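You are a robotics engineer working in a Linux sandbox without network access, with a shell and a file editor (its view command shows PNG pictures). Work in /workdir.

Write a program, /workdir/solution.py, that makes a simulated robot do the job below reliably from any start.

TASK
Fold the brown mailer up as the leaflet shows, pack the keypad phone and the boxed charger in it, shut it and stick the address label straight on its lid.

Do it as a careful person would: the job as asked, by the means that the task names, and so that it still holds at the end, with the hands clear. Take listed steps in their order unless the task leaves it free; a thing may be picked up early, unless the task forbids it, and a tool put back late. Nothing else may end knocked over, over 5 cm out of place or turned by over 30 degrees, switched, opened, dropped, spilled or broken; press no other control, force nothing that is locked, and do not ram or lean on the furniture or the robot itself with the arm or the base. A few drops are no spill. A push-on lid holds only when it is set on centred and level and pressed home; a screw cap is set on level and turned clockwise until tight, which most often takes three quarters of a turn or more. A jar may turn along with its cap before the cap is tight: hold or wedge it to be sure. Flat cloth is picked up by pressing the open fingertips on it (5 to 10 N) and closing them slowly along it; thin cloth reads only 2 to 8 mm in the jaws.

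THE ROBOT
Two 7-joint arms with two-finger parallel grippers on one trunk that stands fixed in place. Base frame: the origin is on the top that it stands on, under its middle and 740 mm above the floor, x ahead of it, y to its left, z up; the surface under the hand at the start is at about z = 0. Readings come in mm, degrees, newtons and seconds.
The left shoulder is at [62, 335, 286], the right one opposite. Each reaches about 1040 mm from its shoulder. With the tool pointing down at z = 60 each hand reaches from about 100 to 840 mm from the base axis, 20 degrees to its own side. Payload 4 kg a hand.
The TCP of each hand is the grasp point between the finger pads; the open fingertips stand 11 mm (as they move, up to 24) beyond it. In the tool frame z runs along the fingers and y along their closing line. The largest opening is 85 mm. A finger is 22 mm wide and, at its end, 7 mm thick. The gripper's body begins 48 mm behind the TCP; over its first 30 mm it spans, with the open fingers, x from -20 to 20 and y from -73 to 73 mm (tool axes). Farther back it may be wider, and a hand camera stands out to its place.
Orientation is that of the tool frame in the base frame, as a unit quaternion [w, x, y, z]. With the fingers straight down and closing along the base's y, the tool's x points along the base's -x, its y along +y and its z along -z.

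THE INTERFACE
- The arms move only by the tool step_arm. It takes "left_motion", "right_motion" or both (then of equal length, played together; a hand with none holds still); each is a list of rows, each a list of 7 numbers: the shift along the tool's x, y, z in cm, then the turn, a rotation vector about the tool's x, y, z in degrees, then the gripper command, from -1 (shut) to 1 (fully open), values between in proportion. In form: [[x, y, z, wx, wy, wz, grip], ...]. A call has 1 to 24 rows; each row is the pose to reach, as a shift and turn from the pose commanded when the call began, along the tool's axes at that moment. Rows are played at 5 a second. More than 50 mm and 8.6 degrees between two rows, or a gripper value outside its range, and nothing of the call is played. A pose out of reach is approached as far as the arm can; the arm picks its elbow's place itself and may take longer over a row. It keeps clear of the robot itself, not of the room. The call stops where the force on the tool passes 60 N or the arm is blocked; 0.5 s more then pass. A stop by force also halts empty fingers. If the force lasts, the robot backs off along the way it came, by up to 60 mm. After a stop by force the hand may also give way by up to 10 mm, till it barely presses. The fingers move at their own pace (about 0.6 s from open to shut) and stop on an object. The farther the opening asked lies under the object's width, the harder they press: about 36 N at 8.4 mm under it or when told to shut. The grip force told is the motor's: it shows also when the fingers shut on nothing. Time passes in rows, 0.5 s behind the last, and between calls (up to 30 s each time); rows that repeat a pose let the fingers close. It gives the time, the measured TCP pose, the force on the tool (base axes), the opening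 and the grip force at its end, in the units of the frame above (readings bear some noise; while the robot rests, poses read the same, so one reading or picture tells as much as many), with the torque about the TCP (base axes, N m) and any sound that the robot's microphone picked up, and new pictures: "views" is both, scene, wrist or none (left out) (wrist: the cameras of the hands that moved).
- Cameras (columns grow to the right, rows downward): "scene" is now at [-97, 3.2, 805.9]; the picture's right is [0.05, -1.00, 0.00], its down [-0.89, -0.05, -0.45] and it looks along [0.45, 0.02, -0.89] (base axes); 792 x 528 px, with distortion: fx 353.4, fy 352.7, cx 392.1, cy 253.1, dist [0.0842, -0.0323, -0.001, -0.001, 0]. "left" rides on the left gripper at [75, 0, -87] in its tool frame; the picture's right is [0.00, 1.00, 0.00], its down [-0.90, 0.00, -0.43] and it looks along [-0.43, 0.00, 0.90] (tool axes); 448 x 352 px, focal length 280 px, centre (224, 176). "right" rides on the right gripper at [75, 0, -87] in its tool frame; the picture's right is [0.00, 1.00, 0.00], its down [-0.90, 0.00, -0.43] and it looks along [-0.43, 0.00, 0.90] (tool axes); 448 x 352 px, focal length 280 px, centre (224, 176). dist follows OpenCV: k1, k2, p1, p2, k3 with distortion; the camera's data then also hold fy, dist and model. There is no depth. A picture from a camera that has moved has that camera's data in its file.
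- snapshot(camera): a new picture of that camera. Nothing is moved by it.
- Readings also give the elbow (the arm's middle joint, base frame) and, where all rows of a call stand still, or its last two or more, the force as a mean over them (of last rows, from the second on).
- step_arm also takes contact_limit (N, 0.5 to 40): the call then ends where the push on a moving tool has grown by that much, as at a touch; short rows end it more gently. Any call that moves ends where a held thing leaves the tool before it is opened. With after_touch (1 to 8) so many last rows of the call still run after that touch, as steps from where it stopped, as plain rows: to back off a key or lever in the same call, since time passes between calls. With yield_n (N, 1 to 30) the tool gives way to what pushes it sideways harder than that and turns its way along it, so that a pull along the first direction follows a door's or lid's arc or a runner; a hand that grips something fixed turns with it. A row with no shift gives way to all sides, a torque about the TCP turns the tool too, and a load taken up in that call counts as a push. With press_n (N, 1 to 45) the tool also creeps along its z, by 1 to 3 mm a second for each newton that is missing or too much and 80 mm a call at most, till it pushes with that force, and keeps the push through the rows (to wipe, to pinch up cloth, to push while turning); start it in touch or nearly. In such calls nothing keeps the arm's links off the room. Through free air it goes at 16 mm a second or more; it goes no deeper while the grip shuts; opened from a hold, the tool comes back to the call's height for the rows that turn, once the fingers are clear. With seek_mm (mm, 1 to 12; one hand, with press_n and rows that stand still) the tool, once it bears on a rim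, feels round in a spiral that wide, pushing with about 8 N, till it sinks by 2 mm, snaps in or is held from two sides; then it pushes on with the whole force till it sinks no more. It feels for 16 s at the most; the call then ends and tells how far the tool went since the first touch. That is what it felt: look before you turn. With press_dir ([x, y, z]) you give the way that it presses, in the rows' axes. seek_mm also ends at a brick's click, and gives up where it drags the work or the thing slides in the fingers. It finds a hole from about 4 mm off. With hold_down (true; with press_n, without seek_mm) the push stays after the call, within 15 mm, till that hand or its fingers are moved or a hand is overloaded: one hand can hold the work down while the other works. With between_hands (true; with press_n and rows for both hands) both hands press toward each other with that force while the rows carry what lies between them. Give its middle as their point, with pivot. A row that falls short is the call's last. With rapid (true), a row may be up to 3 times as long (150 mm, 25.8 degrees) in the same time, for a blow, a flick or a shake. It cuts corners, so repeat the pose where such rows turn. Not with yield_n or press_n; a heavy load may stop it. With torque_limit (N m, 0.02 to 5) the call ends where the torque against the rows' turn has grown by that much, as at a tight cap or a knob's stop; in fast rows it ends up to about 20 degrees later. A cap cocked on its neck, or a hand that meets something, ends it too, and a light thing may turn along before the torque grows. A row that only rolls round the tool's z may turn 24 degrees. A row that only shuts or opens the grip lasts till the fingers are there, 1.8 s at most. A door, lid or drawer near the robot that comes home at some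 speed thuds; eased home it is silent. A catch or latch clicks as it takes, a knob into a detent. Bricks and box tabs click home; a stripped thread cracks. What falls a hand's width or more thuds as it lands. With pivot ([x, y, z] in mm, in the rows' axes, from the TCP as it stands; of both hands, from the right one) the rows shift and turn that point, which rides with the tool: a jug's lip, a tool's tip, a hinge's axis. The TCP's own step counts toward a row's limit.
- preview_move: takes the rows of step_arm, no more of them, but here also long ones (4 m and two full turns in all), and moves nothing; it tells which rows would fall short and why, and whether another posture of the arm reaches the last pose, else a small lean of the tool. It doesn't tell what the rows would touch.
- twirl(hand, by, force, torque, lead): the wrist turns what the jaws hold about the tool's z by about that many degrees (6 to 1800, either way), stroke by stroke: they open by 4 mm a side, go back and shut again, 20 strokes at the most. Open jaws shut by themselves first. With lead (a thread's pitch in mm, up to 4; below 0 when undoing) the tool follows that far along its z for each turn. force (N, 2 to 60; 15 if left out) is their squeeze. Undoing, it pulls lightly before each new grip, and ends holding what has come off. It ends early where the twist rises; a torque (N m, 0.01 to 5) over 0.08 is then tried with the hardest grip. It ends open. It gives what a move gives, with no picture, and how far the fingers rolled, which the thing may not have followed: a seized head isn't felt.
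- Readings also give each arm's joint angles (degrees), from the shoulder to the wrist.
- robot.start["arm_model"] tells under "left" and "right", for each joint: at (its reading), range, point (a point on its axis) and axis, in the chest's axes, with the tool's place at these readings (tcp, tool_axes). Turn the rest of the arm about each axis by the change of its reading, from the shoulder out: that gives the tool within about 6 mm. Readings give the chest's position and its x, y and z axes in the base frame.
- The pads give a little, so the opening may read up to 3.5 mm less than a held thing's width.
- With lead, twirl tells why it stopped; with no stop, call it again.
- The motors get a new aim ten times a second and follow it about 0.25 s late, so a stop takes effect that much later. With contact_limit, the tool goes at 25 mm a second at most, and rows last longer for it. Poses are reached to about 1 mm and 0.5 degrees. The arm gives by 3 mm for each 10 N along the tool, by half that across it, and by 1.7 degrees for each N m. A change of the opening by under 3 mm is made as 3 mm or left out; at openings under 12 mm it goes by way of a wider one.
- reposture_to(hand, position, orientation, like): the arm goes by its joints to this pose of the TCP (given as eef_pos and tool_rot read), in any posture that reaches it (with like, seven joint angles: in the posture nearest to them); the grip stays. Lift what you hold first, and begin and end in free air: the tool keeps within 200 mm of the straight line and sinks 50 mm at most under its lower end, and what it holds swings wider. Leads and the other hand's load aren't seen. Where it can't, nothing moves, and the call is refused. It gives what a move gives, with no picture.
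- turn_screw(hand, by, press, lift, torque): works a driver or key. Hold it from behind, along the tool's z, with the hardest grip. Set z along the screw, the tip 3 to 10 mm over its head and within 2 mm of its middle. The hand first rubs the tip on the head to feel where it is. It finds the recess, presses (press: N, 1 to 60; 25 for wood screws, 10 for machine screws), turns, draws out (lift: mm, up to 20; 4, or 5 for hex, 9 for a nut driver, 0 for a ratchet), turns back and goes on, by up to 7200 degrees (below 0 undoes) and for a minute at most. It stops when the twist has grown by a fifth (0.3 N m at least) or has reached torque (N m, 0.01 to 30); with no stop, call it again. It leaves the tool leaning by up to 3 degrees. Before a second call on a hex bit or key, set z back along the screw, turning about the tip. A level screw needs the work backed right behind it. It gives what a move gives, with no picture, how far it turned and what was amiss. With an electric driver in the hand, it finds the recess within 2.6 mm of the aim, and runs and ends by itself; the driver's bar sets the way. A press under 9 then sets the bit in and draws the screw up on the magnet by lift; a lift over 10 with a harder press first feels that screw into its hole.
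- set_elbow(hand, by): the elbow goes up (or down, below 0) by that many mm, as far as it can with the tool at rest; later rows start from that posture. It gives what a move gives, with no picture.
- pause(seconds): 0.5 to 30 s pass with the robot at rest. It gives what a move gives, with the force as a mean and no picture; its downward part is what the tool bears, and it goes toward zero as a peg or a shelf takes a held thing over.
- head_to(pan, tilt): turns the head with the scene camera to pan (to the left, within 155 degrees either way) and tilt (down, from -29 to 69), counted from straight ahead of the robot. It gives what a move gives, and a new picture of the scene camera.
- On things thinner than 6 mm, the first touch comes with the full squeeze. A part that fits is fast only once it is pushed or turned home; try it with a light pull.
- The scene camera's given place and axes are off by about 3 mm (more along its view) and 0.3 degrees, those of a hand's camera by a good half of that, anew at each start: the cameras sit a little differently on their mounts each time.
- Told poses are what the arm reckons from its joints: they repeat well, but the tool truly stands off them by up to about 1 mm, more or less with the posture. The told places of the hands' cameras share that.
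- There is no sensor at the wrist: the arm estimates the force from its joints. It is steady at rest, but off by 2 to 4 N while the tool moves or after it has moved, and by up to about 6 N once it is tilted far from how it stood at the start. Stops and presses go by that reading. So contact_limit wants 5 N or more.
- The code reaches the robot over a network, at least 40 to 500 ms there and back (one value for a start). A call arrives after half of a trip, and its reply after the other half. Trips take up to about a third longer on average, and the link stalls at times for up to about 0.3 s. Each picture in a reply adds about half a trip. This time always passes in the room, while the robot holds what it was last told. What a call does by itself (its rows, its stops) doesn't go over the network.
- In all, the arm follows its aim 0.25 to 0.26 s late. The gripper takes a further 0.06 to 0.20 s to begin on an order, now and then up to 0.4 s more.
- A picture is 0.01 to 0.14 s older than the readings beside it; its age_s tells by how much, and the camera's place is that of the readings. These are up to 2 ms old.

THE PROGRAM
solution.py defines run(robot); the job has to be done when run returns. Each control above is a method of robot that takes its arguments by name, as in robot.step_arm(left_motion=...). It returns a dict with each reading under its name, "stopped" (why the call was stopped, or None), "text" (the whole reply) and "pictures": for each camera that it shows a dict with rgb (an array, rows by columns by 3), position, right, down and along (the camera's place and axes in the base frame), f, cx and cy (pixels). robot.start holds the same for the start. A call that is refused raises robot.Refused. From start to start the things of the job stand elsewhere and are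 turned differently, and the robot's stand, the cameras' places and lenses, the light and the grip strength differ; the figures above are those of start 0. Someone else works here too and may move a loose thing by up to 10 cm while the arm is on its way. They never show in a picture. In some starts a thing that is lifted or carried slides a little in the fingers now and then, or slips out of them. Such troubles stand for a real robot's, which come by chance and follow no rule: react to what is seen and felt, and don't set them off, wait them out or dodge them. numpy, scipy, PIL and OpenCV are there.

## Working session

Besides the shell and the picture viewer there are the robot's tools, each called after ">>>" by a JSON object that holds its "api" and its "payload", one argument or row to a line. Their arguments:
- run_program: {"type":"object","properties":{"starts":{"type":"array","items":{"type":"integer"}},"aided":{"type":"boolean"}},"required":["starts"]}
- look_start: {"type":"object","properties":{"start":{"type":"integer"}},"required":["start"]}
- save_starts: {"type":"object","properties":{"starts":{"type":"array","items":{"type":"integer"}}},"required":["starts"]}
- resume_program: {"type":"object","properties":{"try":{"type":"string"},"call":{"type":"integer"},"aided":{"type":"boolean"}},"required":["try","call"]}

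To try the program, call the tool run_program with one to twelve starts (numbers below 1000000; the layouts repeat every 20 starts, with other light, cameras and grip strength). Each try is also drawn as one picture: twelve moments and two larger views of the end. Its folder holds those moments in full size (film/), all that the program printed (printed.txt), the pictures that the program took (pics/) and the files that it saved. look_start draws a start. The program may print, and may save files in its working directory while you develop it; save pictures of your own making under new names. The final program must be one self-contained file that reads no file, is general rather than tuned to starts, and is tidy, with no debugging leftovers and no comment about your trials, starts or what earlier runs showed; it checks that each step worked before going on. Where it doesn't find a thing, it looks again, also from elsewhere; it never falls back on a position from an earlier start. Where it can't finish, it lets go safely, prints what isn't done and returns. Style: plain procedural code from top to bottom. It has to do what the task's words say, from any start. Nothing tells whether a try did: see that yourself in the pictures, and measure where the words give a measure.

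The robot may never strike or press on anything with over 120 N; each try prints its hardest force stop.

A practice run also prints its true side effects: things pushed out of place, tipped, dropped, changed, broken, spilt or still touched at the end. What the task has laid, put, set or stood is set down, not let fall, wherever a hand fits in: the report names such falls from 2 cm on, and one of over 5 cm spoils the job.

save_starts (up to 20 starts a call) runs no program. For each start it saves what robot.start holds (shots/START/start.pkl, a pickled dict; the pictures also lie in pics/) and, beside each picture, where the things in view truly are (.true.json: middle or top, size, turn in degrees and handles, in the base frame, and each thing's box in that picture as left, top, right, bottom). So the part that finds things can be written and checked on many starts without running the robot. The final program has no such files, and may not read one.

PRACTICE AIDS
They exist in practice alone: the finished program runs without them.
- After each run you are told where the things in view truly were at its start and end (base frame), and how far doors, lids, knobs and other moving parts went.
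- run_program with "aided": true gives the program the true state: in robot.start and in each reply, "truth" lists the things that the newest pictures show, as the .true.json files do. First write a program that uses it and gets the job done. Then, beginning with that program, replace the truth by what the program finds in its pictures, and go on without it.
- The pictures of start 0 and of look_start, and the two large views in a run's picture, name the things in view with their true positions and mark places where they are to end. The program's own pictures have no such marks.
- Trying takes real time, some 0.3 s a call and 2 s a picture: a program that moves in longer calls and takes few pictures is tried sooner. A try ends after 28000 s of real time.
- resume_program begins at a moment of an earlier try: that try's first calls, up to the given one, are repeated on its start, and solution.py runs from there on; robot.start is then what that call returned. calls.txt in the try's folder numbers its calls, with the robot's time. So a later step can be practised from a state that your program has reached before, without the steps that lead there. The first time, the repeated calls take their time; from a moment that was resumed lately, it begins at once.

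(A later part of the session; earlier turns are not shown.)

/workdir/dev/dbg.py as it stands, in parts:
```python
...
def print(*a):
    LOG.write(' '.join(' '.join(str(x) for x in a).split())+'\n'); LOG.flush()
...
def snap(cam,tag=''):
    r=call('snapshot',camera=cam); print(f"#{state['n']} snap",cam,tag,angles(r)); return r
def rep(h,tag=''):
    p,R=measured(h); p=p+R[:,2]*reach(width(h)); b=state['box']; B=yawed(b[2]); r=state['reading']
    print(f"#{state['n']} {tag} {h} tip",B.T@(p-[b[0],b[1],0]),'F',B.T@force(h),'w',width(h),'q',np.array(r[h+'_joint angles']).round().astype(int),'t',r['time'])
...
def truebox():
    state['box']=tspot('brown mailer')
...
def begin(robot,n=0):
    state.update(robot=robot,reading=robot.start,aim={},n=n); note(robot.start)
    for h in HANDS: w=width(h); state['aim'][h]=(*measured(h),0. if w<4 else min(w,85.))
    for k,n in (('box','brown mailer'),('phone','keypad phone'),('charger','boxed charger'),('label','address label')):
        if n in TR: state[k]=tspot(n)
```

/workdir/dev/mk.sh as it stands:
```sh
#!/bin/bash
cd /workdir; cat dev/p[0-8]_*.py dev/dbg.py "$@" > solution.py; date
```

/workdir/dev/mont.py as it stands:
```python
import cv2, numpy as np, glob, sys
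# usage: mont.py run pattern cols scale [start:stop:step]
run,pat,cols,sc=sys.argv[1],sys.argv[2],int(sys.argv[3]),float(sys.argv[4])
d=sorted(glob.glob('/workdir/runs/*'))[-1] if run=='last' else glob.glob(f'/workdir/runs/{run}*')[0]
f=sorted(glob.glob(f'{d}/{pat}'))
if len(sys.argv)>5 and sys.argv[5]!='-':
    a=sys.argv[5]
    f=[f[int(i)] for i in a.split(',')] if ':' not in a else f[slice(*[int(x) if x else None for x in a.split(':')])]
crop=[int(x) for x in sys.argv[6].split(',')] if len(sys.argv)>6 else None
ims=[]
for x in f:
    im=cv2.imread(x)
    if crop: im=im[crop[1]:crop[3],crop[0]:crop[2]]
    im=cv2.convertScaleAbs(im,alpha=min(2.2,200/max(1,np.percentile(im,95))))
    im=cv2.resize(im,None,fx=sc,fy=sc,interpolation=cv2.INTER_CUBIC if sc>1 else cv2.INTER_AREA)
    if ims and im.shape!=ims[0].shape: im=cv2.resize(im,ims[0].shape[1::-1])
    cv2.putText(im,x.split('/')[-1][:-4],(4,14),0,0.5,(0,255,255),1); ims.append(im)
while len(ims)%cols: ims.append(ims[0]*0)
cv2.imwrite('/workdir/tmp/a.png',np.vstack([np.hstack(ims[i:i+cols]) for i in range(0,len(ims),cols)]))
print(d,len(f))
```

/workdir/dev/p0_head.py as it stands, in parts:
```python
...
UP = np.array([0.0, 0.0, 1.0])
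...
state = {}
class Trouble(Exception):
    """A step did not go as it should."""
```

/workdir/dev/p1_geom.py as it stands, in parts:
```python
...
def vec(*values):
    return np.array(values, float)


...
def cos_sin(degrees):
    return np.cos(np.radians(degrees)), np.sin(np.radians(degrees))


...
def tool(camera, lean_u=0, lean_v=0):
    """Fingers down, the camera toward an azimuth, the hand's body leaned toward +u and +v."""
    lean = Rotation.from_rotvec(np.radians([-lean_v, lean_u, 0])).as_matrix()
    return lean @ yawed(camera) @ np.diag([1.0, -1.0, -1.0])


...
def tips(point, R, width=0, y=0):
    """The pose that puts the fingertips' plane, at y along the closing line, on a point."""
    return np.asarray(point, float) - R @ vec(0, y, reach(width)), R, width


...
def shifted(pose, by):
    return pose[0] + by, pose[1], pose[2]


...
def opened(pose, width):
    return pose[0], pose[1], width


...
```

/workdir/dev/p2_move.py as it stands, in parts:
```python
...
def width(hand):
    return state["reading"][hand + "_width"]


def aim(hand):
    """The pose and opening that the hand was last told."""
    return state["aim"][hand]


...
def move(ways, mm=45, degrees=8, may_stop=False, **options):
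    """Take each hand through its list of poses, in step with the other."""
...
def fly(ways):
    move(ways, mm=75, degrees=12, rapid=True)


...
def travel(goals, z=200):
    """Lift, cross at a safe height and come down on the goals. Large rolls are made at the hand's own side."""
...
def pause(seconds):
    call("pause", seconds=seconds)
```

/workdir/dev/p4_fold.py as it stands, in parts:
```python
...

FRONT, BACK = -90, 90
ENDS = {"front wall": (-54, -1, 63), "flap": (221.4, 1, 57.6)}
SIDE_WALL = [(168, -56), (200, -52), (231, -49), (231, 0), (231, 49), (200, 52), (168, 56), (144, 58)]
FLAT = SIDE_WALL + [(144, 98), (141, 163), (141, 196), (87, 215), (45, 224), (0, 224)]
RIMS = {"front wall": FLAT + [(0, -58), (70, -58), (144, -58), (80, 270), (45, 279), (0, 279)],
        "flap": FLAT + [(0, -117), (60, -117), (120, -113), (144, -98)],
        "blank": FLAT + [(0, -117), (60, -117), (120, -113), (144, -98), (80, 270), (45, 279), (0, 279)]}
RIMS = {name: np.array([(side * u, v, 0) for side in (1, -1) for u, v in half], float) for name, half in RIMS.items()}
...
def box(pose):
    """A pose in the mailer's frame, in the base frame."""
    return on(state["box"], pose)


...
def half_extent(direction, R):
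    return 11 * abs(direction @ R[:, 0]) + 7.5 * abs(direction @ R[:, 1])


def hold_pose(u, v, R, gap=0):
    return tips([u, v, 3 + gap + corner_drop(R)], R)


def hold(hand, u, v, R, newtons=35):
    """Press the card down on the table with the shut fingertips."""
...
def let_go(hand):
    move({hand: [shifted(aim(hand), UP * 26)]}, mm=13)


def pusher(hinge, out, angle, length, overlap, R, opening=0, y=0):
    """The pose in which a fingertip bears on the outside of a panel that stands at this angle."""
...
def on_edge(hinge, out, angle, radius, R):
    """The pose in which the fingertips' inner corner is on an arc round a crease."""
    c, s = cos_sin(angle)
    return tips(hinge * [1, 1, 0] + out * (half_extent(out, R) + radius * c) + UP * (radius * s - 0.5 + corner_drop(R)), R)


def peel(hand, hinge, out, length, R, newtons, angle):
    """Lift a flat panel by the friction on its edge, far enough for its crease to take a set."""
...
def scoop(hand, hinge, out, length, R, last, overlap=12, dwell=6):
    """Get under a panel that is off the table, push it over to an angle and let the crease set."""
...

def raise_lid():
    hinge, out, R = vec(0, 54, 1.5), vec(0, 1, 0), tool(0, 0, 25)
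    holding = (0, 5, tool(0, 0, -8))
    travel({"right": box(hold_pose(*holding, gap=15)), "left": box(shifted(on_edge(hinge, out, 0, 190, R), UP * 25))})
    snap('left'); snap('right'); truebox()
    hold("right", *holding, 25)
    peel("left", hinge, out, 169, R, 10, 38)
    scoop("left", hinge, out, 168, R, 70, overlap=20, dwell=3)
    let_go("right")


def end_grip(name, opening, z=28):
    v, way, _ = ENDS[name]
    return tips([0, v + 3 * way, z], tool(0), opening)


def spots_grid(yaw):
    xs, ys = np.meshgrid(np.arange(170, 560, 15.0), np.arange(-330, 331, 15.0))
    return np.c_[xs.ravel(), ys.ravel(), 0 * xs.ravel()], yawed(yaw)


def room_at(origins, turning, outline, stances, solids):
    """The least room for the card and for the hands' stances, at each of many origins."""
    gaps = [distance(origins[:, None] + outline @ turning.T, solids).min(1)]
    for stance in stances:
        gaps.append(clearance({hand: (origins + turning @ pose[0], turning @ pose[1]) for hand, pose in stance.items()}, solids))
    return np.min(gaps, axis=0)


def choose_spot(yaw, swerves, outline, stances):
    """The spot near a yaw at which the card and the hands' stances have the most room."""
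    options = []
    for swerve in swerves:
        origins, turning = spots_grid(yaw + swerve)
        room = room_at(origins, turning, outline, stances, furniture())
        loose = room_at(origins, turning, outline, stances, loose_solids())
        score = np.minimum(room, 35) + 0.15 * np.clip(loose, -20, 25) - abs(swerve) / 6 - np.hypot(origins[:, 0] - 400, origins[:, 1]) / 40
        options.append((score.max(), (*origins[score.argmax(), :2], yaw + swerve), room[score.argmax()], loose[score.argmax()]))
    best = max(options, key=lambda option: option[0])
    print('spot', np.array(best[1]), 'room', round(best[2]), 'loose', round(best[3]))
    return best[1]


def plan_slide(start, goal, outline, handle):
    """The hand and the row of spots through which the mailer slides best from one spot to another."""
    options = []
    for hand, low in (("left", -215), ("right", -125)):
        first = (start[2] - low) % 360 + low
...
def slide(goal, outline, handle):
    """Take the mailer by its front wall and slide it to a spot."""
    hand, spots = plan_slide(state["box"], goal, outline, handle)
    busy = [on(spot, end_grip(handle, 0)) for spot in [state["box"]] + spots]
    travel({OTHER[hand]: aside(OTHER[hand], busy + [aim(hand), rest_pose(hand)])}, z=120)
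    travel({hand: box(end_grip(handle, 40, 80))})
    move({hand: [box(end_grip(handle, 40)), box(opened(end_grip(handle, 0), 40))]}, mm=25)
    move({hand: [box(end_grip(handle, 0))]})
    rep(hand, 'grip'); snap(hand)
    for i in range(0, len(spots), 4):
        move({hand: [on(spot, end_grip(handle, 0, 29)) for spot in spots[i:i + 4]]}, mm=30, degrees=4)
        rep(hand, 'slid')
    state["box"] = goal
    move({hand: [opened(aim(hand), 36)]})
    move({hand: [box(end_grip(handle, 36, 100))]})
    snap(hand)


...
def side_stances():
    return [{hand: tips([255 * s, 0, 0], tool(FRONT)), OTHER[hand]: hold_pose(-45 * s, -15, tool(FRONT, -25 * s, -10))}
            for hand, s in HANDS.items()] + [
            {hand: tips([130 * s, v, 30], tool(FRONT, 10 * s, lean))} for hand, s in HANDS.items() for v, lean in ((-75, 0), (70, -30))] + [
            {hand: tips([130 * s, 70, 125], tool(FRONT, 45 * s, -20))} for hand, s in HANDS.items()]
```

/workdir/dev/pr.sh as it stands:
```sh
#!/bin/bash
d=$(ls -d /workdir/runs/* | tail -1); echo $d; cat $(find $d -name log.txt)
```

```bash
cd /workdir; for d in $(ls -d runs/* | tail -2); do echo $d; stat -c %y $d/log.txt $d/solution.py; cat $d/log.txt; done
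```

```text
runs/017_start16
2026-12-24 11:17:34.867558616 +0000
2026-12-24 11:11:07.354486280 +0000
#1 swing left t 7.4
#1 left tip [-181.6 -69.7 244. ] F [-0.6 0.5 0.7] w 85.2 q [ 20 6 1 110 0 64 -18] t 7.4
#2 swing right t 16.4
#2 right tip [258.7 23.8 244.2] F [-0.7 -1.3 0.2] w 85.2 q [ 21 6 2 110 0 64 -18] t 16.4
#4 snap scene | [400.0, 33.0, 2.0] -102.0 t0
#5 snap left | [400.0, 33.0, 2.0] -102.0 t0
#6 snap right | [400.0, 33.0, 2.0] -102.0 t0
plan front wall left [ 62. -54. 1.5] cam [0. 1.] lean -0.3 hold cam [-0.1 0.9] up [0.3 0.4] room 26 score 23
plan flap right [ 62. 221.4 1.5] cam [-1. 0.] lean -0.0 hold cam [-0.8 -0.4] up [-0.3 -0.4] room 2 score -7
#9 snap left | [400.0, 33.0, 2.0] -102.0 t0
#10 snap right | [400.0, 33.0, 2.0] -102.0 t0
#12 hold right tip [61.8 24. 7.4] F [ 9.1 -3. 32.6] w 0.0 q [ 15 51 -8 96 -31 51 -9] t 28.9
#14 preload left tip [ 62.1 -125.7 0.3] F [ 1. -15.2 7.4] w 0.0 q [ 51 39 -10 116 12 27 -57] t 31.5
#15 peeled left tip [ 60.5 -108.8 41.4] F [ -2.4 -16.8 8.9] w 0.0 q [ 48 34 -12 112 11 36 -54] t 34.3
#16 snap left FW=40 | [405.0, 35.0, 2.0] -102.0 t0
#18 snap left free FW=16 | [405.0, 35.0, 2.0] -102.0 t0
#19 over left tip [ 62.2 -19.6 38.3] F [ 0.4 -6.3 2.8] w 0.0 q [ 64 35 7 118 38 17 -82] t 40.6
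#20 snap left FW=136 LFE=-3 RFE=-3 | [405.0, 35.0, 2.0] -102.0 t0
#23 snap left free FW=80 | [405.0, 35.0, 2.0] -102.0 t0
CALL 24
spot [410. -75. 0.] room 23 loose 50
slide left cost 688 hard 23 soft 68
#28 swing left t 64.5
#32 grip left tip [ -0.2 -57. 28.2] F [1.3 0. 2. ] w 2.8 q [ 40 35 -6 114 7 31 52] t 72.0
#33 snap left FW=90 | [399.0, 36.0, 2.0] -103.0 t0
#34 slid left tip [178.3 -8.9 29.2] F [ 0.6 -0.4 1.5] w 2.8 q [56 48 -2 83 2 49 29] t 75.5
#35 slid left tip [236.3 18.5 29.2] F [ 0.9 -0.1 0.3] w 2.8 q [ 66 55 14 67 -13 59 -22] t 79.5
#36 slid left tip [163.9 30.4 28.2] F [1.8 0.6 0.8] w 2.8 q [ 65 51 20 79 -19 54 -40] t 82.3
#37 slid left tip [160.8 45.4 29.1] F [ 1.2 -0.7 1.2] w 2.8 q [ 63 52 20 76 -19 55 -40] t 83.3
#40 snap left FW=80 | [410.0, -77.0, 2.0] 0.0 t0
CALL 40
plan flap left [-62. 221.4 1.5] cam [1. 0.] lean 0.3 hold cam [ 0.5 -0.7] up [ 0. -0.5] room 27 score 22
#42 swing right t 93.3
#45 snap left | [410.0, -77.0, 2.0] 0.0 t0
#46 snap right | [410.0, -77.0, 2.0] 0.0 t0
#47 hold right tip [-61.4 144.2 7.6] F [-3.8 -8.3 27.9] w 0.0 q [ 8 52 -42 122 -46 -8 -45] t 99.9
#49 preload left tip [-61.7 283. 0.4] F [ 1.1 15. 7. ] w 0.0 q [ 36 34 17 131 -28 18 4] t 102.5
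#50 peeled left tip [-61.9 267.4 37.7] F [-1.4 17.7 11.3] w 0.0 q [ 44 29 24 129 -23 27 -3] t 105.3
#51 snap left TF=42 | [410.0, -77.0, 2.0] 0.0 t0
#53 snap left free TF=17 | [410.0, -77.0, 2.0] 0.0 t0
#54 over left tip [-61.9 189.2 34.3] F [0. 1.5 2.7] w 0.0 q [ 10 32 -13 132 -50 15 28] t 111.7
#55 snap left TF=138 | [410.0, -77.0, 2.0] 0.0 t0
#58 snap left free TF=74 | [410.0, -77.0, 2.0] 0.0 t0
CALL 59
#61 swing right t 127.3
#64 snap left FW=80 TF=74 | [410.0, -77.0, 2.0] 0.0 t0
#65 snap right FW=80 TF=74 | [410.0, -77.0, 2.0] 0.0 t0
#66 hold right tip [-0.1 5. 2.6] F [-5.1 -5.6 20.5] w 0.0 q [ 26 40 -6 114 -7 23 -25] t 133.7
#68 preload left tip [ 0.1 225.7 4. ] F [-0.8 6.3 3.4] w 0.0 q [ -3 41 -13 125 -55 20 46] t 136.3
#69 peeled left tip [ 0.6 188.7 102.8] F [-2.1 -1. -0.6] w 0.0 q [ 10 26 -3 120 -42 36 22] t 139.9
#70 snap left FW=80 TF=81 | [410.0, -77.0, 2.0] 0.0 t0
#72 snap left free FW=80 TF=81 | [410.0, -77.0, 2.0] 0.0 t0
#73 over left tip [ -0.1 112.6 137.7] F [-1.1 -1.3 0.3] w 0.0 q [ 23 24 -1 114 -38 38 6] t 144.6
#74 snap left FW=80 TF=81 | [411.0, -78.0, 2.0] 0.0 t0
#77 snap left free FW=80 TF=81 | [411.0, -78.0, 2.0] 0.0 t0
CALL 78
spot [335. 165. 80.] room 37 loose 29
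slide left cost 223 hard 25 soft 29
#84 grip left tip [ 0.5 -56.8 28.3] F [-1.3 -0.9 3.4] w 2.8 q [ 58 52 9 75 -9 54 -47] t 164.3
#85 snap left FW=90 | [410.0, -80.0, 2.0] 0.0 t0
#86 slid left tip [-77.8 8.4 28.4] F [-0.5 -1. 0.5] w 2.8 q [ 63 42 12 98 -12 41 -58] t 167.4
#87 slid left tip [-53.2 145.8 28.5] F [-0.5 -2. 0.2] w 2.8 q [ 59 36 25 116 -26 34 -83] t 171.4
#88 slid left tip [-19.3 233.7 28.2] F [ 0.3 -2.4 1.8] w 2.8 q [ 47 35 27 120 -29 32 -79] t 173.8
#91 snap left FW=80 | [337.0, 165.0, 2.0] 80.0 t0
#92 snap scene FW=80 | [337.0, 165.0, 2.0] 80.0 t0
CALL 92
runs/017_start19
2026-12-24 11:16:53.387556866 +0000
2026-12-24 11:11:07.789686021 +0000
#1 swing left t 7.6
#1 left tip [ 28.6 -47.8 244.4] F [-0.4 -1.6 0.3] w 85.0 q [ 15 6 -4 110 1 64 -20] t 7.6
#2 swing right t 15.9
#2 right tip [-379. -237.9 244.5] F [0.4 1. 0.3] w 85.0 q [ 20 6 2 110 0 64 -18] t 15.9
#4 snap scene | [315.0, 219.0, 2.0] 65.0 t0
#5 snap left | [315.0, 219.0, 2.0] 65.0 t0
#6 snap right | [315.0, 219.0, 2.0] 65.0 t0
plan front wall right [ 28. -54. 1.5] cam [ 0. -1.] lean -0.3 hold cam [0.4 0.8] up [0.5 0.2] room 28 score 17
plan flap right [ 62. 221.4 1.5] cam [1. 0.] lean -0.0 hold cam [ 0.4 -0.8] up [ 0.5 -0.2] room -56 score -61
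#8 swing left t 27.0
#11 snap right | [315.0, 219.0, 2.0] 65.0 t0
#12 snap left | [315.0, 219.0, 2.0] 65.0 t0
#13 hold left tip [27.2 23.8 7.1] F [ 7.5 1.2 33.8] w 0.0 q [-27 41 -8 138 -59 28 -46] t 33.6
#15 preload right tip [ 28.3 -127.9 0.4] F [ 2.2 -11.1 0.5] w 0.0 q [ 54 61 1 58 0 60 -79] t 35.7
#16 peeled right tip [ 26.9 -111. 43.1] F [ -2.6 -12.2 4.4] w 0.0 q [ 56 58 1 57 0 65 -81] t 38.2
#17 snap right FW=43 | [313.0, 218.0, 2.0] 64.0 t0
#19 snap right free FW=16 | [313.0, 218.0, 2.0] 64.0 t0
#20 over right tip [ 28.2 -21.7 40. ] F [-1.2 -5.7 1.6] w 0.0 q [ 50 61 -9 56 -12 68 -74] t 43.3
#21 snap right FW=136 LFE=-2 RFE=-2 | [313.0, 218.0, 2.0] 64.0 t0
#24 snap right free FW=80 | [313.0, 218.0, 2.0] 64.0 t0
CALL 25
spot [395. 0. 0.] room 37 loose 39
slide left cost 737 hard 19 soft 127
#29 swing left t 61.1
#33 grip left tip [ -0.3 -57. 28. ] F [-1.1 -1.6 0.1] w 2.8 q [ 24 30 -1 127 1 23 -89] t 66.1
#34 snap left FW=90 | [316.0, 217.0, 2.0] 64.0 t0
#35 slid left tip [-117.8 -164.9 28.9] F [-0. -0.2 -1.2] w 2.8 q [ 38 39 -3 104 3 37 -93] t 69.0
#36 slid left tip [-217.1 -146.8 28.7] F [-0.7 -0.6 0.6] w 2.8 q [ 41 42 -16 100 17 40 -67] t 72.8
#37 slid left tip [-211.4 -194.1 28.5] F [-0.4 0.2 -1. ] w 2.8 q [ 39 46 -16 91 16 46 -63] t 74.0
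#40 snap left FW=80 | [395.0, -3.0, 2.0] 0.0 t0
CALL 40
plan flap left [-28. 221.4 1.5] cam [1. 0.] lean 0.3 hold cam [ 0.5 -0.7] up [ 0. -0.5] room 28 score 22
#43 snap left FW=80 | [395.0, -3.0, 2.0] 0.0 t0
#44 snap right FW=80 | [395.0, -3.0, 2.0] 0.0 t0
#46 hold right tip [-27.1 146.6 7.7] F [-4.5 -9.4 30.5] w 0.0 q [ 23 51 -31 110 -41 1 -58] t 83.6
#48 preload left tip [-28.2 284.9 0.2] F [ 2.7 19.7 2. ] w 0.0 q [ 6 34 -4 132 12 16 -22] t 85.8
#49 peeled left tip [-28. 259.1 35.6] F [ 0.1 0.1 -1.8] w 0.0 q [ 7 28 -8 130 10 23 -23] t 88.3
#50 snap left FW=80 TF=5 | [397.0, 0.0, 2.0] 0.0 t0
#52 snap left free FW=80 TF=5 | [397.0, 0.0, 2.0] 0.0 t0
#53 over left tip [-28.4 189.4 33.5] F [1.3 1.5 0.8] w 0.0 q [-16 35 -29 131 -13 15 4] t 93.3
#54 snap left FW=80 TF=140 | [396.0, -1.0, 2.0] 0.0 t0
#57 snap left free FW=80 TF=82 | [396.0, -1.0, 2.0] 0.0 t0
CALL 58
#60 swing right t 107.8
#62 swing left t 113.0
#64 snap left FW=80 TF=82 | [396.0, -1.0, 2.0] 0.0 t0
#65 snap right FW=80 TF=82 | [396.0, -1.0, 2.0] 0.0 t0
#66 hold right tip [0.4 5.2 2.7] F [-3.9 -4.1 19.3] w 0.0 q [ 35 42 -8 107 -2 26 -39] t 116.2
#68 preload left tip [ 0.1 226.9 2.6] F [-1. 6.2 -1.7] w 0.0 q [-15 40 -12 127 -49 23 52] t 118.3
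#69 peeled left tip [ -0.8 189.1 103.1] F [0.8 0.2 0.9] w 0.0 q [ -4 24 -5 124 -39 38 31] t 120.9
#70 snap left FW=80 TF=82 | [396.0, -1.0, 2.0] 0.0 t0
#72 snap left free FW=80 TF=82 | [396.0, -1.0, 2.0] 0.0 t0
#73 over left tip [ -0. 112.6 137.8] F [ 2.8 1.2 -3.2] w 0.0 q [ 10 20 -4 120 -37 40 16] t 124.6
#74 snap left FW=80 TF=82 | [397.0, -1.0, 2.0] 0.0 t0
#77 snap left free FW=80 TF=82 | [397.0, -1.0, 2.0] 0.0 t0
CALL 78
spot [410. 30. 90.] room 32 loose 46
slide left cost 106 hard 28 soft 190
#84 grip left tip [ -0.1 -57.1 28.5] F [ 0.4 -0.1 -0.4] w 2.8 q [ 50 44 2 91 -2 44 -47] t 142.9
#85 snap left FW=90 | [397.0, -4.0, 2.0] 0.0 t0
#86 slid left tip [ 70.9 -54.9 28.9] F [-0.4 -0.2 -0.8] w 2.8 q [ 46 49 5 80 -5 51 -52] t 145.0
#87 slid left tip [155.3 -38.8 29.2] F [-0.4 -1.2 -0.6] w 2.8 q [ 45 56 18 66 -17 61 -91] t 148.8
#88 slid left tip [85. 16.3 29. ] F [ 0.4 -0.2 -1.5] w 2.8 q [ 50 47 24 89 -23 49 -109] t 151.5
#89 slid left tip [69.2 31.2 28.7] F [-0.3 -0.8 -2.1] w 2.8 q [ 51 45 23 94 -23 46 -107] t 152.3
#92 snap left FW=80 | [413.0, 29.0, 2.0] 90.0 t0
#93 snap scene FW=80 | [413.0, 29.0, 2.0] 90.0 t0
CALL 93
```

```bash
cd /workdir && ls runs/017_start19/pics | grep png | tr '\n' ' '; python3 dev/mont.py 017_start19 'film/*.png' 3 0.7 5,6,7,8,9,11
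```

```text
000_left.png 000_right.png 000_scene.png 006_scene.png 007_left.png 008_right.png 015_right.png 016_left.png 022_right.png 024_right.png 027_right.png 031_right.png 043_left.png 051_left.png 055_left.png 056_right.png 063_left.png 065_left.png 068_left.png 072_left.png 081_left.png 082_right.png 088_left.png 090_left.png 092_left.png 096_left.png 106_left.png 114_left.png 115_scene.png /workdir/runs/017_start19 6
```

View /workdir/tmp/a.png

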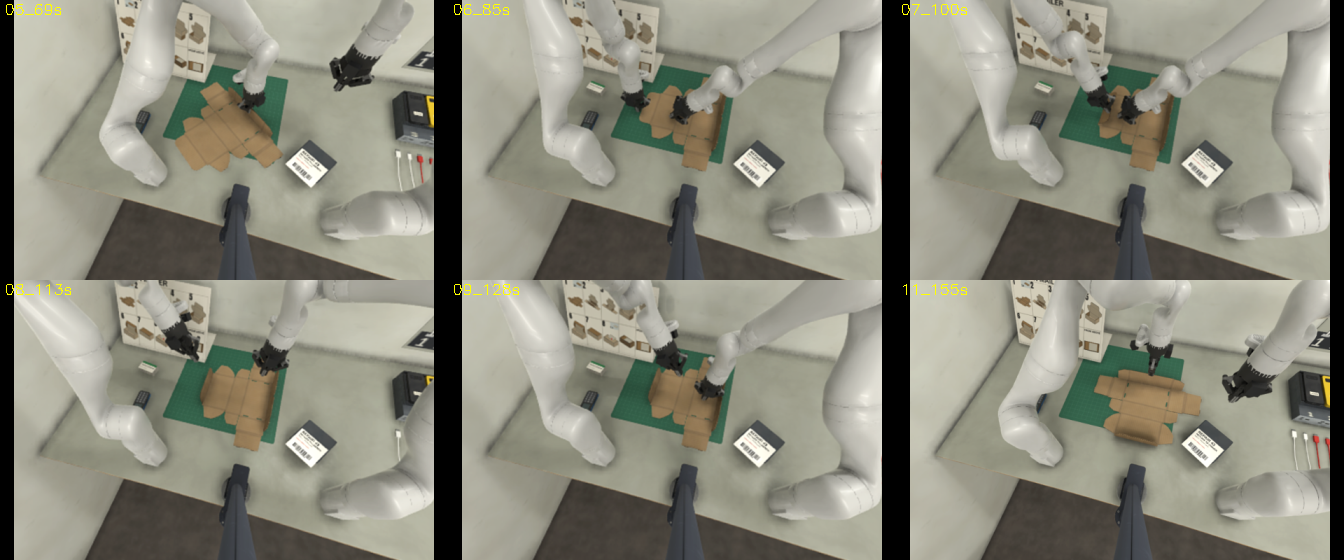

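```bash
cd /workdir && python3 - <<'EOF'
s=open('dev/p4_fold.py').read()
a=s.index('def raise_lid'); b=s.index('def spots_grid')
s=s[:a]+'''def end_grip(name, opening, z=28):
    v, way, _ = ENDS[name]
    return tips([0, v + way * min(5, opening), z], tool(0), opening)


def pinch(hand, approach, shut):
    """Come down astride a wall and shut the fingers on it."""
    move({hand: [approach, opened(shut, approach[2])]}, mm=30)
    move({hand: [shut]})
    rep(hand, 'pinch')
    if not 1 < width(hand) < 16:
        raise Trouble("the fingers did not close on the card")


def raise_lid():
    """Lift the lid by its tuck flap till the back wall's crease sets, then push it up from below."""
    def lifted(angle):
        c, s = cos_sin(angle)
        R = tool(0, 0, -angle / 2.5)
        return box(tips(hinge + vec(0, c, s) * 167.4 - R[:, 2] * 26.5, R))

    hinge, out, holding = vec(0, 54, 1.5), vec(0, 1, 0), (0, 0, tool(0, 0, -10))
    travel({"right": box(hold_pose(*holding, gap=15)), "left": box(end_grip("flap", 40, 80))})
    hold("right", *holding, 25)
    pinch("left", box(end_grip("flap", 40)), lifted(0))
    move({"left": [lifted(angle) for angle in (10, 20, 30, 40)]})
    snap('left', 'lifted')
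    move({"left": [lifted(angle) for angle in (40, 40, 40, 30, 18)]})
    move({"left": [opened(lifted(18), 36), shifted(opened(lifted(18), 36), UP * 50)]})
    snap('left', 'free')
    move({"left": [box(tips([0, 262, 115], tool(0, 0, 25)))]})
    scoop("left", hinge, out, 169, tool(0, 0, 25), 70, overlap=14, dwell=3)
    let_go("right")


'''+s[b:]
s=s.replace('''    move({hand: [box(end_grip(handle, 40)), box(opened(end_grip(handle, 0), 40))]}, mm=25)
    move({hand: [box(end_grip(handle, 0))]})
    rep(hand, 'grip'); snap(hand)
''','''    pinch(hand, box(end_grip(handle, 40)), box(end_grip(handle, 0)))
''').replace("        rep(hand, 'slid')\n","").replace("radius * s - 0.5 + corner_drop","radius * s - 2 + corner_drop")
s+='''

def hand_at(side):
    return "left" if side > 0 else "right"


def fold_back_wall():
    """Push lid and back wall over from behind, so that they spring back to upright."""
    side = 1 if state["box"][1] > 0 else -1
    holder, worker = hand_at(side), hand_at(-side)
    holding, R = (185 * side, 15, tool(FRONT, 25 * side)), tool(FRONT, -12 * side)
    hinge, out = vec(-25 * side, 54, 1.5), vec(0, 1, 0)
    travel({holder: box(hold_pose(*holding, gap=15)), worker: box(pusher(hinge, out, 25, 185, 22, R))}, z=240)
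    snap(worker); truebox()
    hold(holder, *holding, 30)
    move({worker: [box(pusher(hinge, out, a, 168, 22, R)) for a in (35, 50, 65, 80, 95, 110, 125, 135, 145)]}, mm=30)
    rep(worker, 'over'); snap(worker)
    pause(6)
    move({worker: [box(pusher(hinge, out, a, 168, 22, R)) for a in (130, 110, 90, 70)] + [box(tips([hinge[0], 130, 215], R))]})
    snap(worker, 'free')
    let_go(holder)


def ear_pusher(side, end, angle, R):
    """The pose in which the fingertips bear on an ear (end: -1 front, 1 back) folded in by an angle."""
    c, s = cos_sin(WALL_REST)
    upward, inward, outward = vec(0, end * c, s), vec(0, -end * s, c), vec(side, 0, 0)
    c, s = cos_sin(angle)
    along, normal = outward * c + inward * s, outward * s - inward * c
    return tips(vec(94.8 * side, 54 * end, 1.5) + upward * 27 + along * 34 + normal * (1.5 + half_extent(normal, R)), R)


def fold_ear(side, end):
    hand = hand_at(side)
    R = tool(FRONT, 48 * side, -8) if end > 0 else tool(FRONT, 12 * side, -10)
    start = shifted(ear_pusher(side, end, 0, R), vec(0, 14 * end, 0))
    outside = shifted(start, vec(45 * side, 0, 5))
    beside = shifted(outside, vec(0, -75 * end, 15))
    fly({hand: [box(beside)]})
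    way = [outside, start] + [ear_pusher(side, end, a, R) for a in range(0, 161, 20)]
    move({hand: [box(pose) for pose in way]}, mm=25)
    rep(hand, 'ear'); snap(hand)
    pause(4)
    move({hand: [box(ear_pusher(side, end, a, R)) for a in (135, 110, 85)] + [box(beside)]}, mm=25)
    snap(hand, 'free')


def roller(side, angle, R, opening):
    """The pose in which the inner finger bears on the inner wall, rolled over the upright outer wall by an angle."""
    out = vec(side, 0, 0)
    c, s = cos_sin(90 + angle / 2)
    hinge = out * (98.2 + 6.9 * c) + vec(0, -8, 64.6 + 6.9 * s)
    c, s = cos_sin(90 + angle)
    point = hinge + (out * c + UP * s) * 45 + (out * s - UP * c) * 1.5
    return tips(point + out * (opening / 2 + 7.5) + UP * 11 * abs(R[2, 0]), R, opening)


def roll_side(side):
    """Raise an outer wall over the ears and roll its inner wall down till the tabs are in their slots."""
    hand, out, upright, R = hand_at(side), vec(side, 0, 0), tool(FRONT), tool(FRONT, 0, -12)
    hinge, gap = vec(98.2 * side, 0, 1.5), 54
    fly({hand: [box(shifted(on_edge(hinge, out, 0, 150, upright), UP * 25))]})
    peel(hand, hinge, out, 130.3, upright, 10, 42)
    under = out * (gap / 2)
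    way = [tips([265 * side, 0, 60], upright), tips([255 * side, 0, 8], upright)]
    way += [pusher(hinge, out, a, 130, 15, upright) for a in (10, 25, 40)]
    way += [opened(shifted(pusher(hinge, out, a, 130, 18, upright), under), gap) for a in (50, 60, 70, 80)]
    way += [roller(side, a, R, gap) for a in (0, 20, 40, 60)]
    move({hand: [box(pose) for pose in way]}, mm=25)
    rep(hand, 'rolled60'); snap(hand)
    move({hand: [box(roller(side, a, R, gap)) for a in (75, 90)] + [box(tips([(102 - gap / 2) * side, -8, z], R, gap)) for z in (60, 34)]}, mm=10)
    rep(hand, 'down'); snap(hand)
    move({hand: [box(tips([(100 - w / 2) * side, -8, 30], R, w)) for w in (44, 36, 28, 20, 14, 14)]})
    rep(hand, 'near'); snap(hand)
    move({hand: [box(tips([94.7 * side, -8, 30], R, 0))]})
    rep(hand, 'shut'); snap(hand)
    move({hand: [box(tips([94.7 * side, -8, z], R, 0)) for z in (27, 24, 24)]})
    rep(hand, 'pressed'); snap(hand)
'''
s=s.replace("FRONT, BACK = -90, 90\n","FRONT, BACK = -90, 90\nWALL_REST = 80\n")
open('dev/p4_fold.py','w').write(s)
EOF
cat > dev/e7.py <<'EOF'
def run(robot):
    begin(robot,59); state.update(mat=(440,124,0),box=(396,-1,0),label=(203,-204,-124),phone=(247,473,1),charger=(424,512,-100))
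    raise_lid(); truebox(); print('CALL',state['n'])
    slide(choose_spot(90,range(-30,21,10),RIMS['lid up'],side_stances()),RIMS['lid up'],'front wall'); truebox(); print('CALL',state['n'])
    fold_back_wall(); snap('scene'); truebox(); print('CALL',state['n'])
    side=-1; holding=(-45*side,-15,tool(FRONT,-25*side,-10))
    travel({hand_at(-side):box(hold_pose(*holding,gap=15)),hand_at(side):box(tips([180*side,0,60],tool(FRONT)))},z=230)
    hold(hand_at(-side),*holding); print('CALL',state['n'])
    fold_ear(side,-1); fold_ear(side,1); truebox(); print('CALL',state['n'])
    roll_side(side); h=hand_at(side)
    move({h:[opened(aim(h),35)]}); move({h:[shifted(aim(h),UP*60)]}); snap(h,'free')
EOF
dev/mk.sh dev/e7.py; sed -n 56,60p runs/017_start19/calls.txt
```

```text
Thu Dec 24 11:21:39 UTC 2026
56 101.3 s step_arm
57 101.4 s snapshot
58 103.1 s step_arm
59 105.3 s step_arm
60 107.8 s reposture_to
```

>>> {"api": "resume_program", "payload": {
  "try": "017_start19",
  "call": 58,
  "aided": true
}}

```text
start 19: the program ran to its end; ended at 232 s after 82 calls; force stops 0; side effects: post box is still touched; picture: runs/018_start19/film.png
truly, at the start (base frame, mm): brown mailer middle [315.0, 219.0, 2.0], turned 65.0 degrees; keypad phone middle [247.0, 473.0, 8.0], turned 1.0 degrees; brown mailer inside top [311.0, 220.0, 3.0], turned 65.0 degrees; boxed charger middle [424.0, 512.0, 12.0], turned -100.0 degrees; address label middle [203.0, -204.0, 75.0], turned -124.0 degrees; brown mailer front wall middle [392.0, 182.0, 2.0], turned to 0.0 degrees (shut 90.0, open 0.0); brown mailer left front ear middle [340.0, 75.0, 2.0], turned to -0.0 degrees (shut 90.0, open 0.0); brown mailer left outer wall middle [259.0, 101.0, 2.0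], turned to -0.0 degrees (shut 90.0, open 0.0); leaflet middle [632.0, 484.0, 133.0], turned -91.0 degrees; brown mailer right front ear middle [442.0, 290.0, 2.0], turned to -0.0 degrees (shut 90.0, open 0.0); brown mailer right inner wall middle [400.0, 398.0, 2.0], turned to 0.0 degrees (shut 90.0, open 0.0); brown mailer left wall top middle [244.0, 70.0, 2.0], turned to 0.0 degrees (shut 90.0, open 0.0); brown mailer right wall top middle [385.0, 368.0, 2.0], turned to 0.0 degrees (shut 90.0, open 0.0); brown mailer left inner wall middle [229.0, 39.0, 2.0], turned to 0.0 degrees (shut 90.0, open 0.0); brown mailer right outer wall middle [371.0, 336.0, 2.0], turned to -0.0 degrees (shut 90.0, open 0.0); brown mailer right back ear middle [290.0, 362.0, 2.0], turned to 0.0 degrees (shut 90.0, open 0.0)
truly, at the end (base frame, mm): brown mailer middle [413.0, 29.0, 2.0], turned 90.0 degrees; keypad phone middle [247.0, 473.0, 8.0], turned 1.0 degrees; brown mailer inside top [409.0, 29.0, 3.0], turned 90.0 degrees; boxed charger middle [424.0, 512.0, 12.0], turned -100.0 degrees; address label middle [203.0, -204.0, 75.0], turned -124.0 degrees; brown mailer front wall middle [476.0, 29.0, 31.0], turned to 73.3 degrees (shut 90.0, open 0.0); brown mailer left front ear middle [454.0, -66.0, 37.0], turned to 88.8 degrees (shut 90.0, open 0.0); brown mailer right outer wall middle [412.0, 159.0, 2.0], turned to 0.1 degrees (shut 90.0, open 0.0); brown mailer left back ear middle [371.0, -68.0, 38.0], turned to 86.3 degrees (shut 90.0, open 0.0); brown mailer back wall middle [347.0, 28.0, 31.0], turned to 68.2 degrees (shut 90.0, open 0.0); brown mailer right back ear middle [347.0, 147.0, 29.0], turned to -0.9 degrees (shut 90.0, open 0.0); brown mailer left lid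 wing middle [318.0, -82.0, 109.0], turned to 0.6 degrees (shut 90.0, open 0.0); brown mailer left outer wall middle [414.0, -101.0, 2.0], turned to 0.5 degrees (shut 90.0, open 0.0); brown mailer right wall top middle [412.0, 194.0, 2.0], turned to -0.7 degrees (shut 90.0, open 0.0); brown mailer left wall top middle [414.0, -136.0, 2.0], turned to 2.0 degrees (shut 90.0, open 0.0); brown mailer lid middle [317.0, 28.0, 109.0], turned to 1.2 degrees (shut 90.0, open 0.0)
truly, parts that move: brown mailer front wall turns from 90 (shut) to 0 (open) degrees: 0 at the start, 0 to 136.8 on the way, 73.3 at the end; brown mailer left front ear turns from 90 (shut) to 0 (open) degrees: -0 at the start, -4.1 to 154.8 on the way, 88.8 at the end; brown mailer left outer wall turns from 90 (shut) to 0 (open) degrees: -0 at the start, -0 to 0.5 on the way, 0.5 at the end; brown mailer right front ear turns from 90 (shut) to 0 (open) degrees: -0 at the start, -4.1 to -0 on the way, -0.9 at the end; brown mailer right inner wall turns from 90 (shut) to 0 (open) degrees: 0 at the start, 0 to 0.8 on the way, 0.6 at the end; brown mailer left wall top turns from 90 (shut) to 0 (open) degrees: 0 at the start, 0 to 2 on the way, 2 at the end; brown mailer right wall top turns from 90 (shut) to 0 (open) degrees: 0 at the start, -0.7 to 0 on the way, -0.7 at the end; brown mailer left inner wall turns from 90 (shut) to 0 (open) degrees: 0 at the start, -1.6 to 0 on the way, -1.6 at the end
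```

```bash
cd /workdir; dev/pr.sh
```

```text
/workdir/runs/018_start19
#61 swing right t 107.9
#64 hold right tip [0.5 0.5 2.7] F [-3.1 -3.8 19.4] w 0.0 q [ 33 41 -8 109 -6 24 -33] t 112.2
#66 pinch left tip [ -0.3 221.7 27.9] F [ 0.2 1.1 -1.7] w 2.8 q [ 2 34 -22 123 27 28 -44] t 114.5
#68 snap left lifted BW=34 FW=80 lid=10 TF=62 | [396.0, 0.0, 2.0] 0.0 t0
#71 snap left free BW=11 FW=80 TF=78 | [396.0, 0.0, 2.0] 0.0 t0
#73 over left tip [ -0.7 116. 144.5] F [ 1.1 1.2 -2.9] w 0.0 q [-19 25 -41 119 -13 35 -8] t 122.9
#74 snap left BW=66 FW=80 lid=10 TF=82 | [396.0, 0.0, 2.0] 0.0 t0
#77 snap left free BW=36 FW=80 lid=2 TF=82 | [397.0, 0.0, 2.0] 0.0 t0
CALL 78
spot [410. 30. 90.] room 32 loose 46
slide left cost 106 hard 28 soft 190
#82 swing left t 138.7
#85 pinch left tip [ -0.1 -54.1 28.2] F [1.2 1.4 0. ] w 2.8 q [ 48 44 -1 92 0 44 -49] t 142.3
#92 snap left BW=29 FW=80 | [410.0, 31.0, 2.0] 90.0 t0
CALL 92
#94 swing left t 162.1
#97 snap right BW=29 TF=82 | [410.0, 31.0, 2.0] 90.0 t0
#98 hold left tip [185. 14.5 3.1] F [ 4. 0.8 23.1] w 0.0 q [-10 40 -8 128 -55 25 58] t 166.6
#99 over right tip [-24.5 -60.3 92.6] F [-0.7 2.4 0.6] w 0.0 q [ 19 39 -22 93 5 43 -39] t 170.3
#100 snap right FW=80 lid=13 RBE=-2 TF=82 | [412.0, 31.0, 2.0] 91.0 t0
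#103 snap right free BW=79 FW=80 TF=82 | [412.0, 31.0, 2.0] 91.0 t0
#105 snap scene BW=79 FW=80 TF=82 | [412.0, 30.0, 2.0] 91.0 t0
CALL 105
#109 hold left tip [ 44.3 -15.2 4.4] F [ 9. 4.2 33.6] w 0.0 q [ 11 45 -6 110 -42 35 20] t 187.2
CALL 109
#111 ear right tip [-67.5 -33.8 32.3] F [-0.3 1. 0.2] w 0.0 q [ 12 47 -25 94 4 45 -31] t 191.9
#112 snap right BW=79 FW=74 LFE=155 | [412.0, 30.0, 2.0] 91.0 t0
#115 snap right free BW=79 FW=72 LFE=89 | [412.0, 30.0, 2.0] 91.0 t0
#117 ear right tip [-66.6 36.7 31.8] F [-0.1 -1.2 -0.5] w 0.0 q [-28 66 -52 121 -10 13 7] t 203.3
#118 snap right BW=69 FW=72 LBE=150 LFE=89 | [413.0, 30.0, 2.0] 90.0 t0
#121 snap right free BW=68 FW=72 LBE=86 LFE=89 | [413.0, 29.0, 2.0] 90.0 t0
CALL 121
#124 preload right tip [-234.3 -0.6 -0.1] F [-9.5 -0.4 8.9] w 0.0 q [ 15 37 -6 120 10 24 -29] t 213.9
#125 peeled right tip [-197.6 -0. 80.9] F [-0.4 -0.5 -1.5] w 0.0 q [ 18 28 -9 114 7 39 -31] t 216.4
#126 snap right BW=68 FW=72 LBE=86 LIW=-2 LWT=2 | [413.0, 29.0, 2.0] 90.0 t0
#128 snap right free BW=68 FW=72 LIW=-2 LWT=2 | [413.0, 29.0, 2.0] 90.0 t0
#129 rolled60 right tip [-90.8 -8.1 96. ] F [-0.3 -0.8 -0.1] w 53.9 q [ 24 39 -12 90 1 61 -35] t 222.2
#130 snap right BW=68 FW=72 LBE=86 LFE=89 LWT=2 | [413.0, 29.0, 2.0] 90.0 t0
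#131 down right tip [-75.5 -7.9 33.8] F [-0.1 0.1 0.1] w 53.9 q [ 27 46 -11 91 1 54 -36] t 224.6
#132 snap right BW=68 FW=72 LBE=86 LFE=89 LWT=2 | [413.0, 29.0, 2.0] 90.0 t0
#133 near right tip [-92.7 -7.7 29.5] F [ 1.5 -0.8 0.4] w 14.0 q [ 25 45 -11 93 2 52 -34] t 226.5
#134 snap right BW=68 FW=72 LBE=86 LFE=89 LIW=-2 LWT=2 | [413.0, 29.0, 2.0] 90.0 t0
#135 shut right tip [-94.6 -8.1 29.5] F [1.4 0.6 0.1] w 2.8 q [ 25 45 -11 93 2 52 -34] t 227.8
#136 snap right BW=68 FW=72 LBE=86 LFE=90 LIW=-2 LWT=2 | [413.0, 29.0, 2.0] 90.0 t0
#137 pressed right tip [-94.1 -7.9 29. ] F [-1.1 4.5 10.3] w 3.1 q [ 25 45 -11 94 2 52 -34] t 229.1
#138 snap right BW=68 FW=73 LBE=86 LFE=91 LIW=-2 LWT=2 | [413.0, 29.0, 2.0] 90.0 t0
#141 snap right free BW=68 FW=73 LBE=86 LFE=89 LWT=2 | [413.0, 29.0, 2.0] 90.0 t0
```

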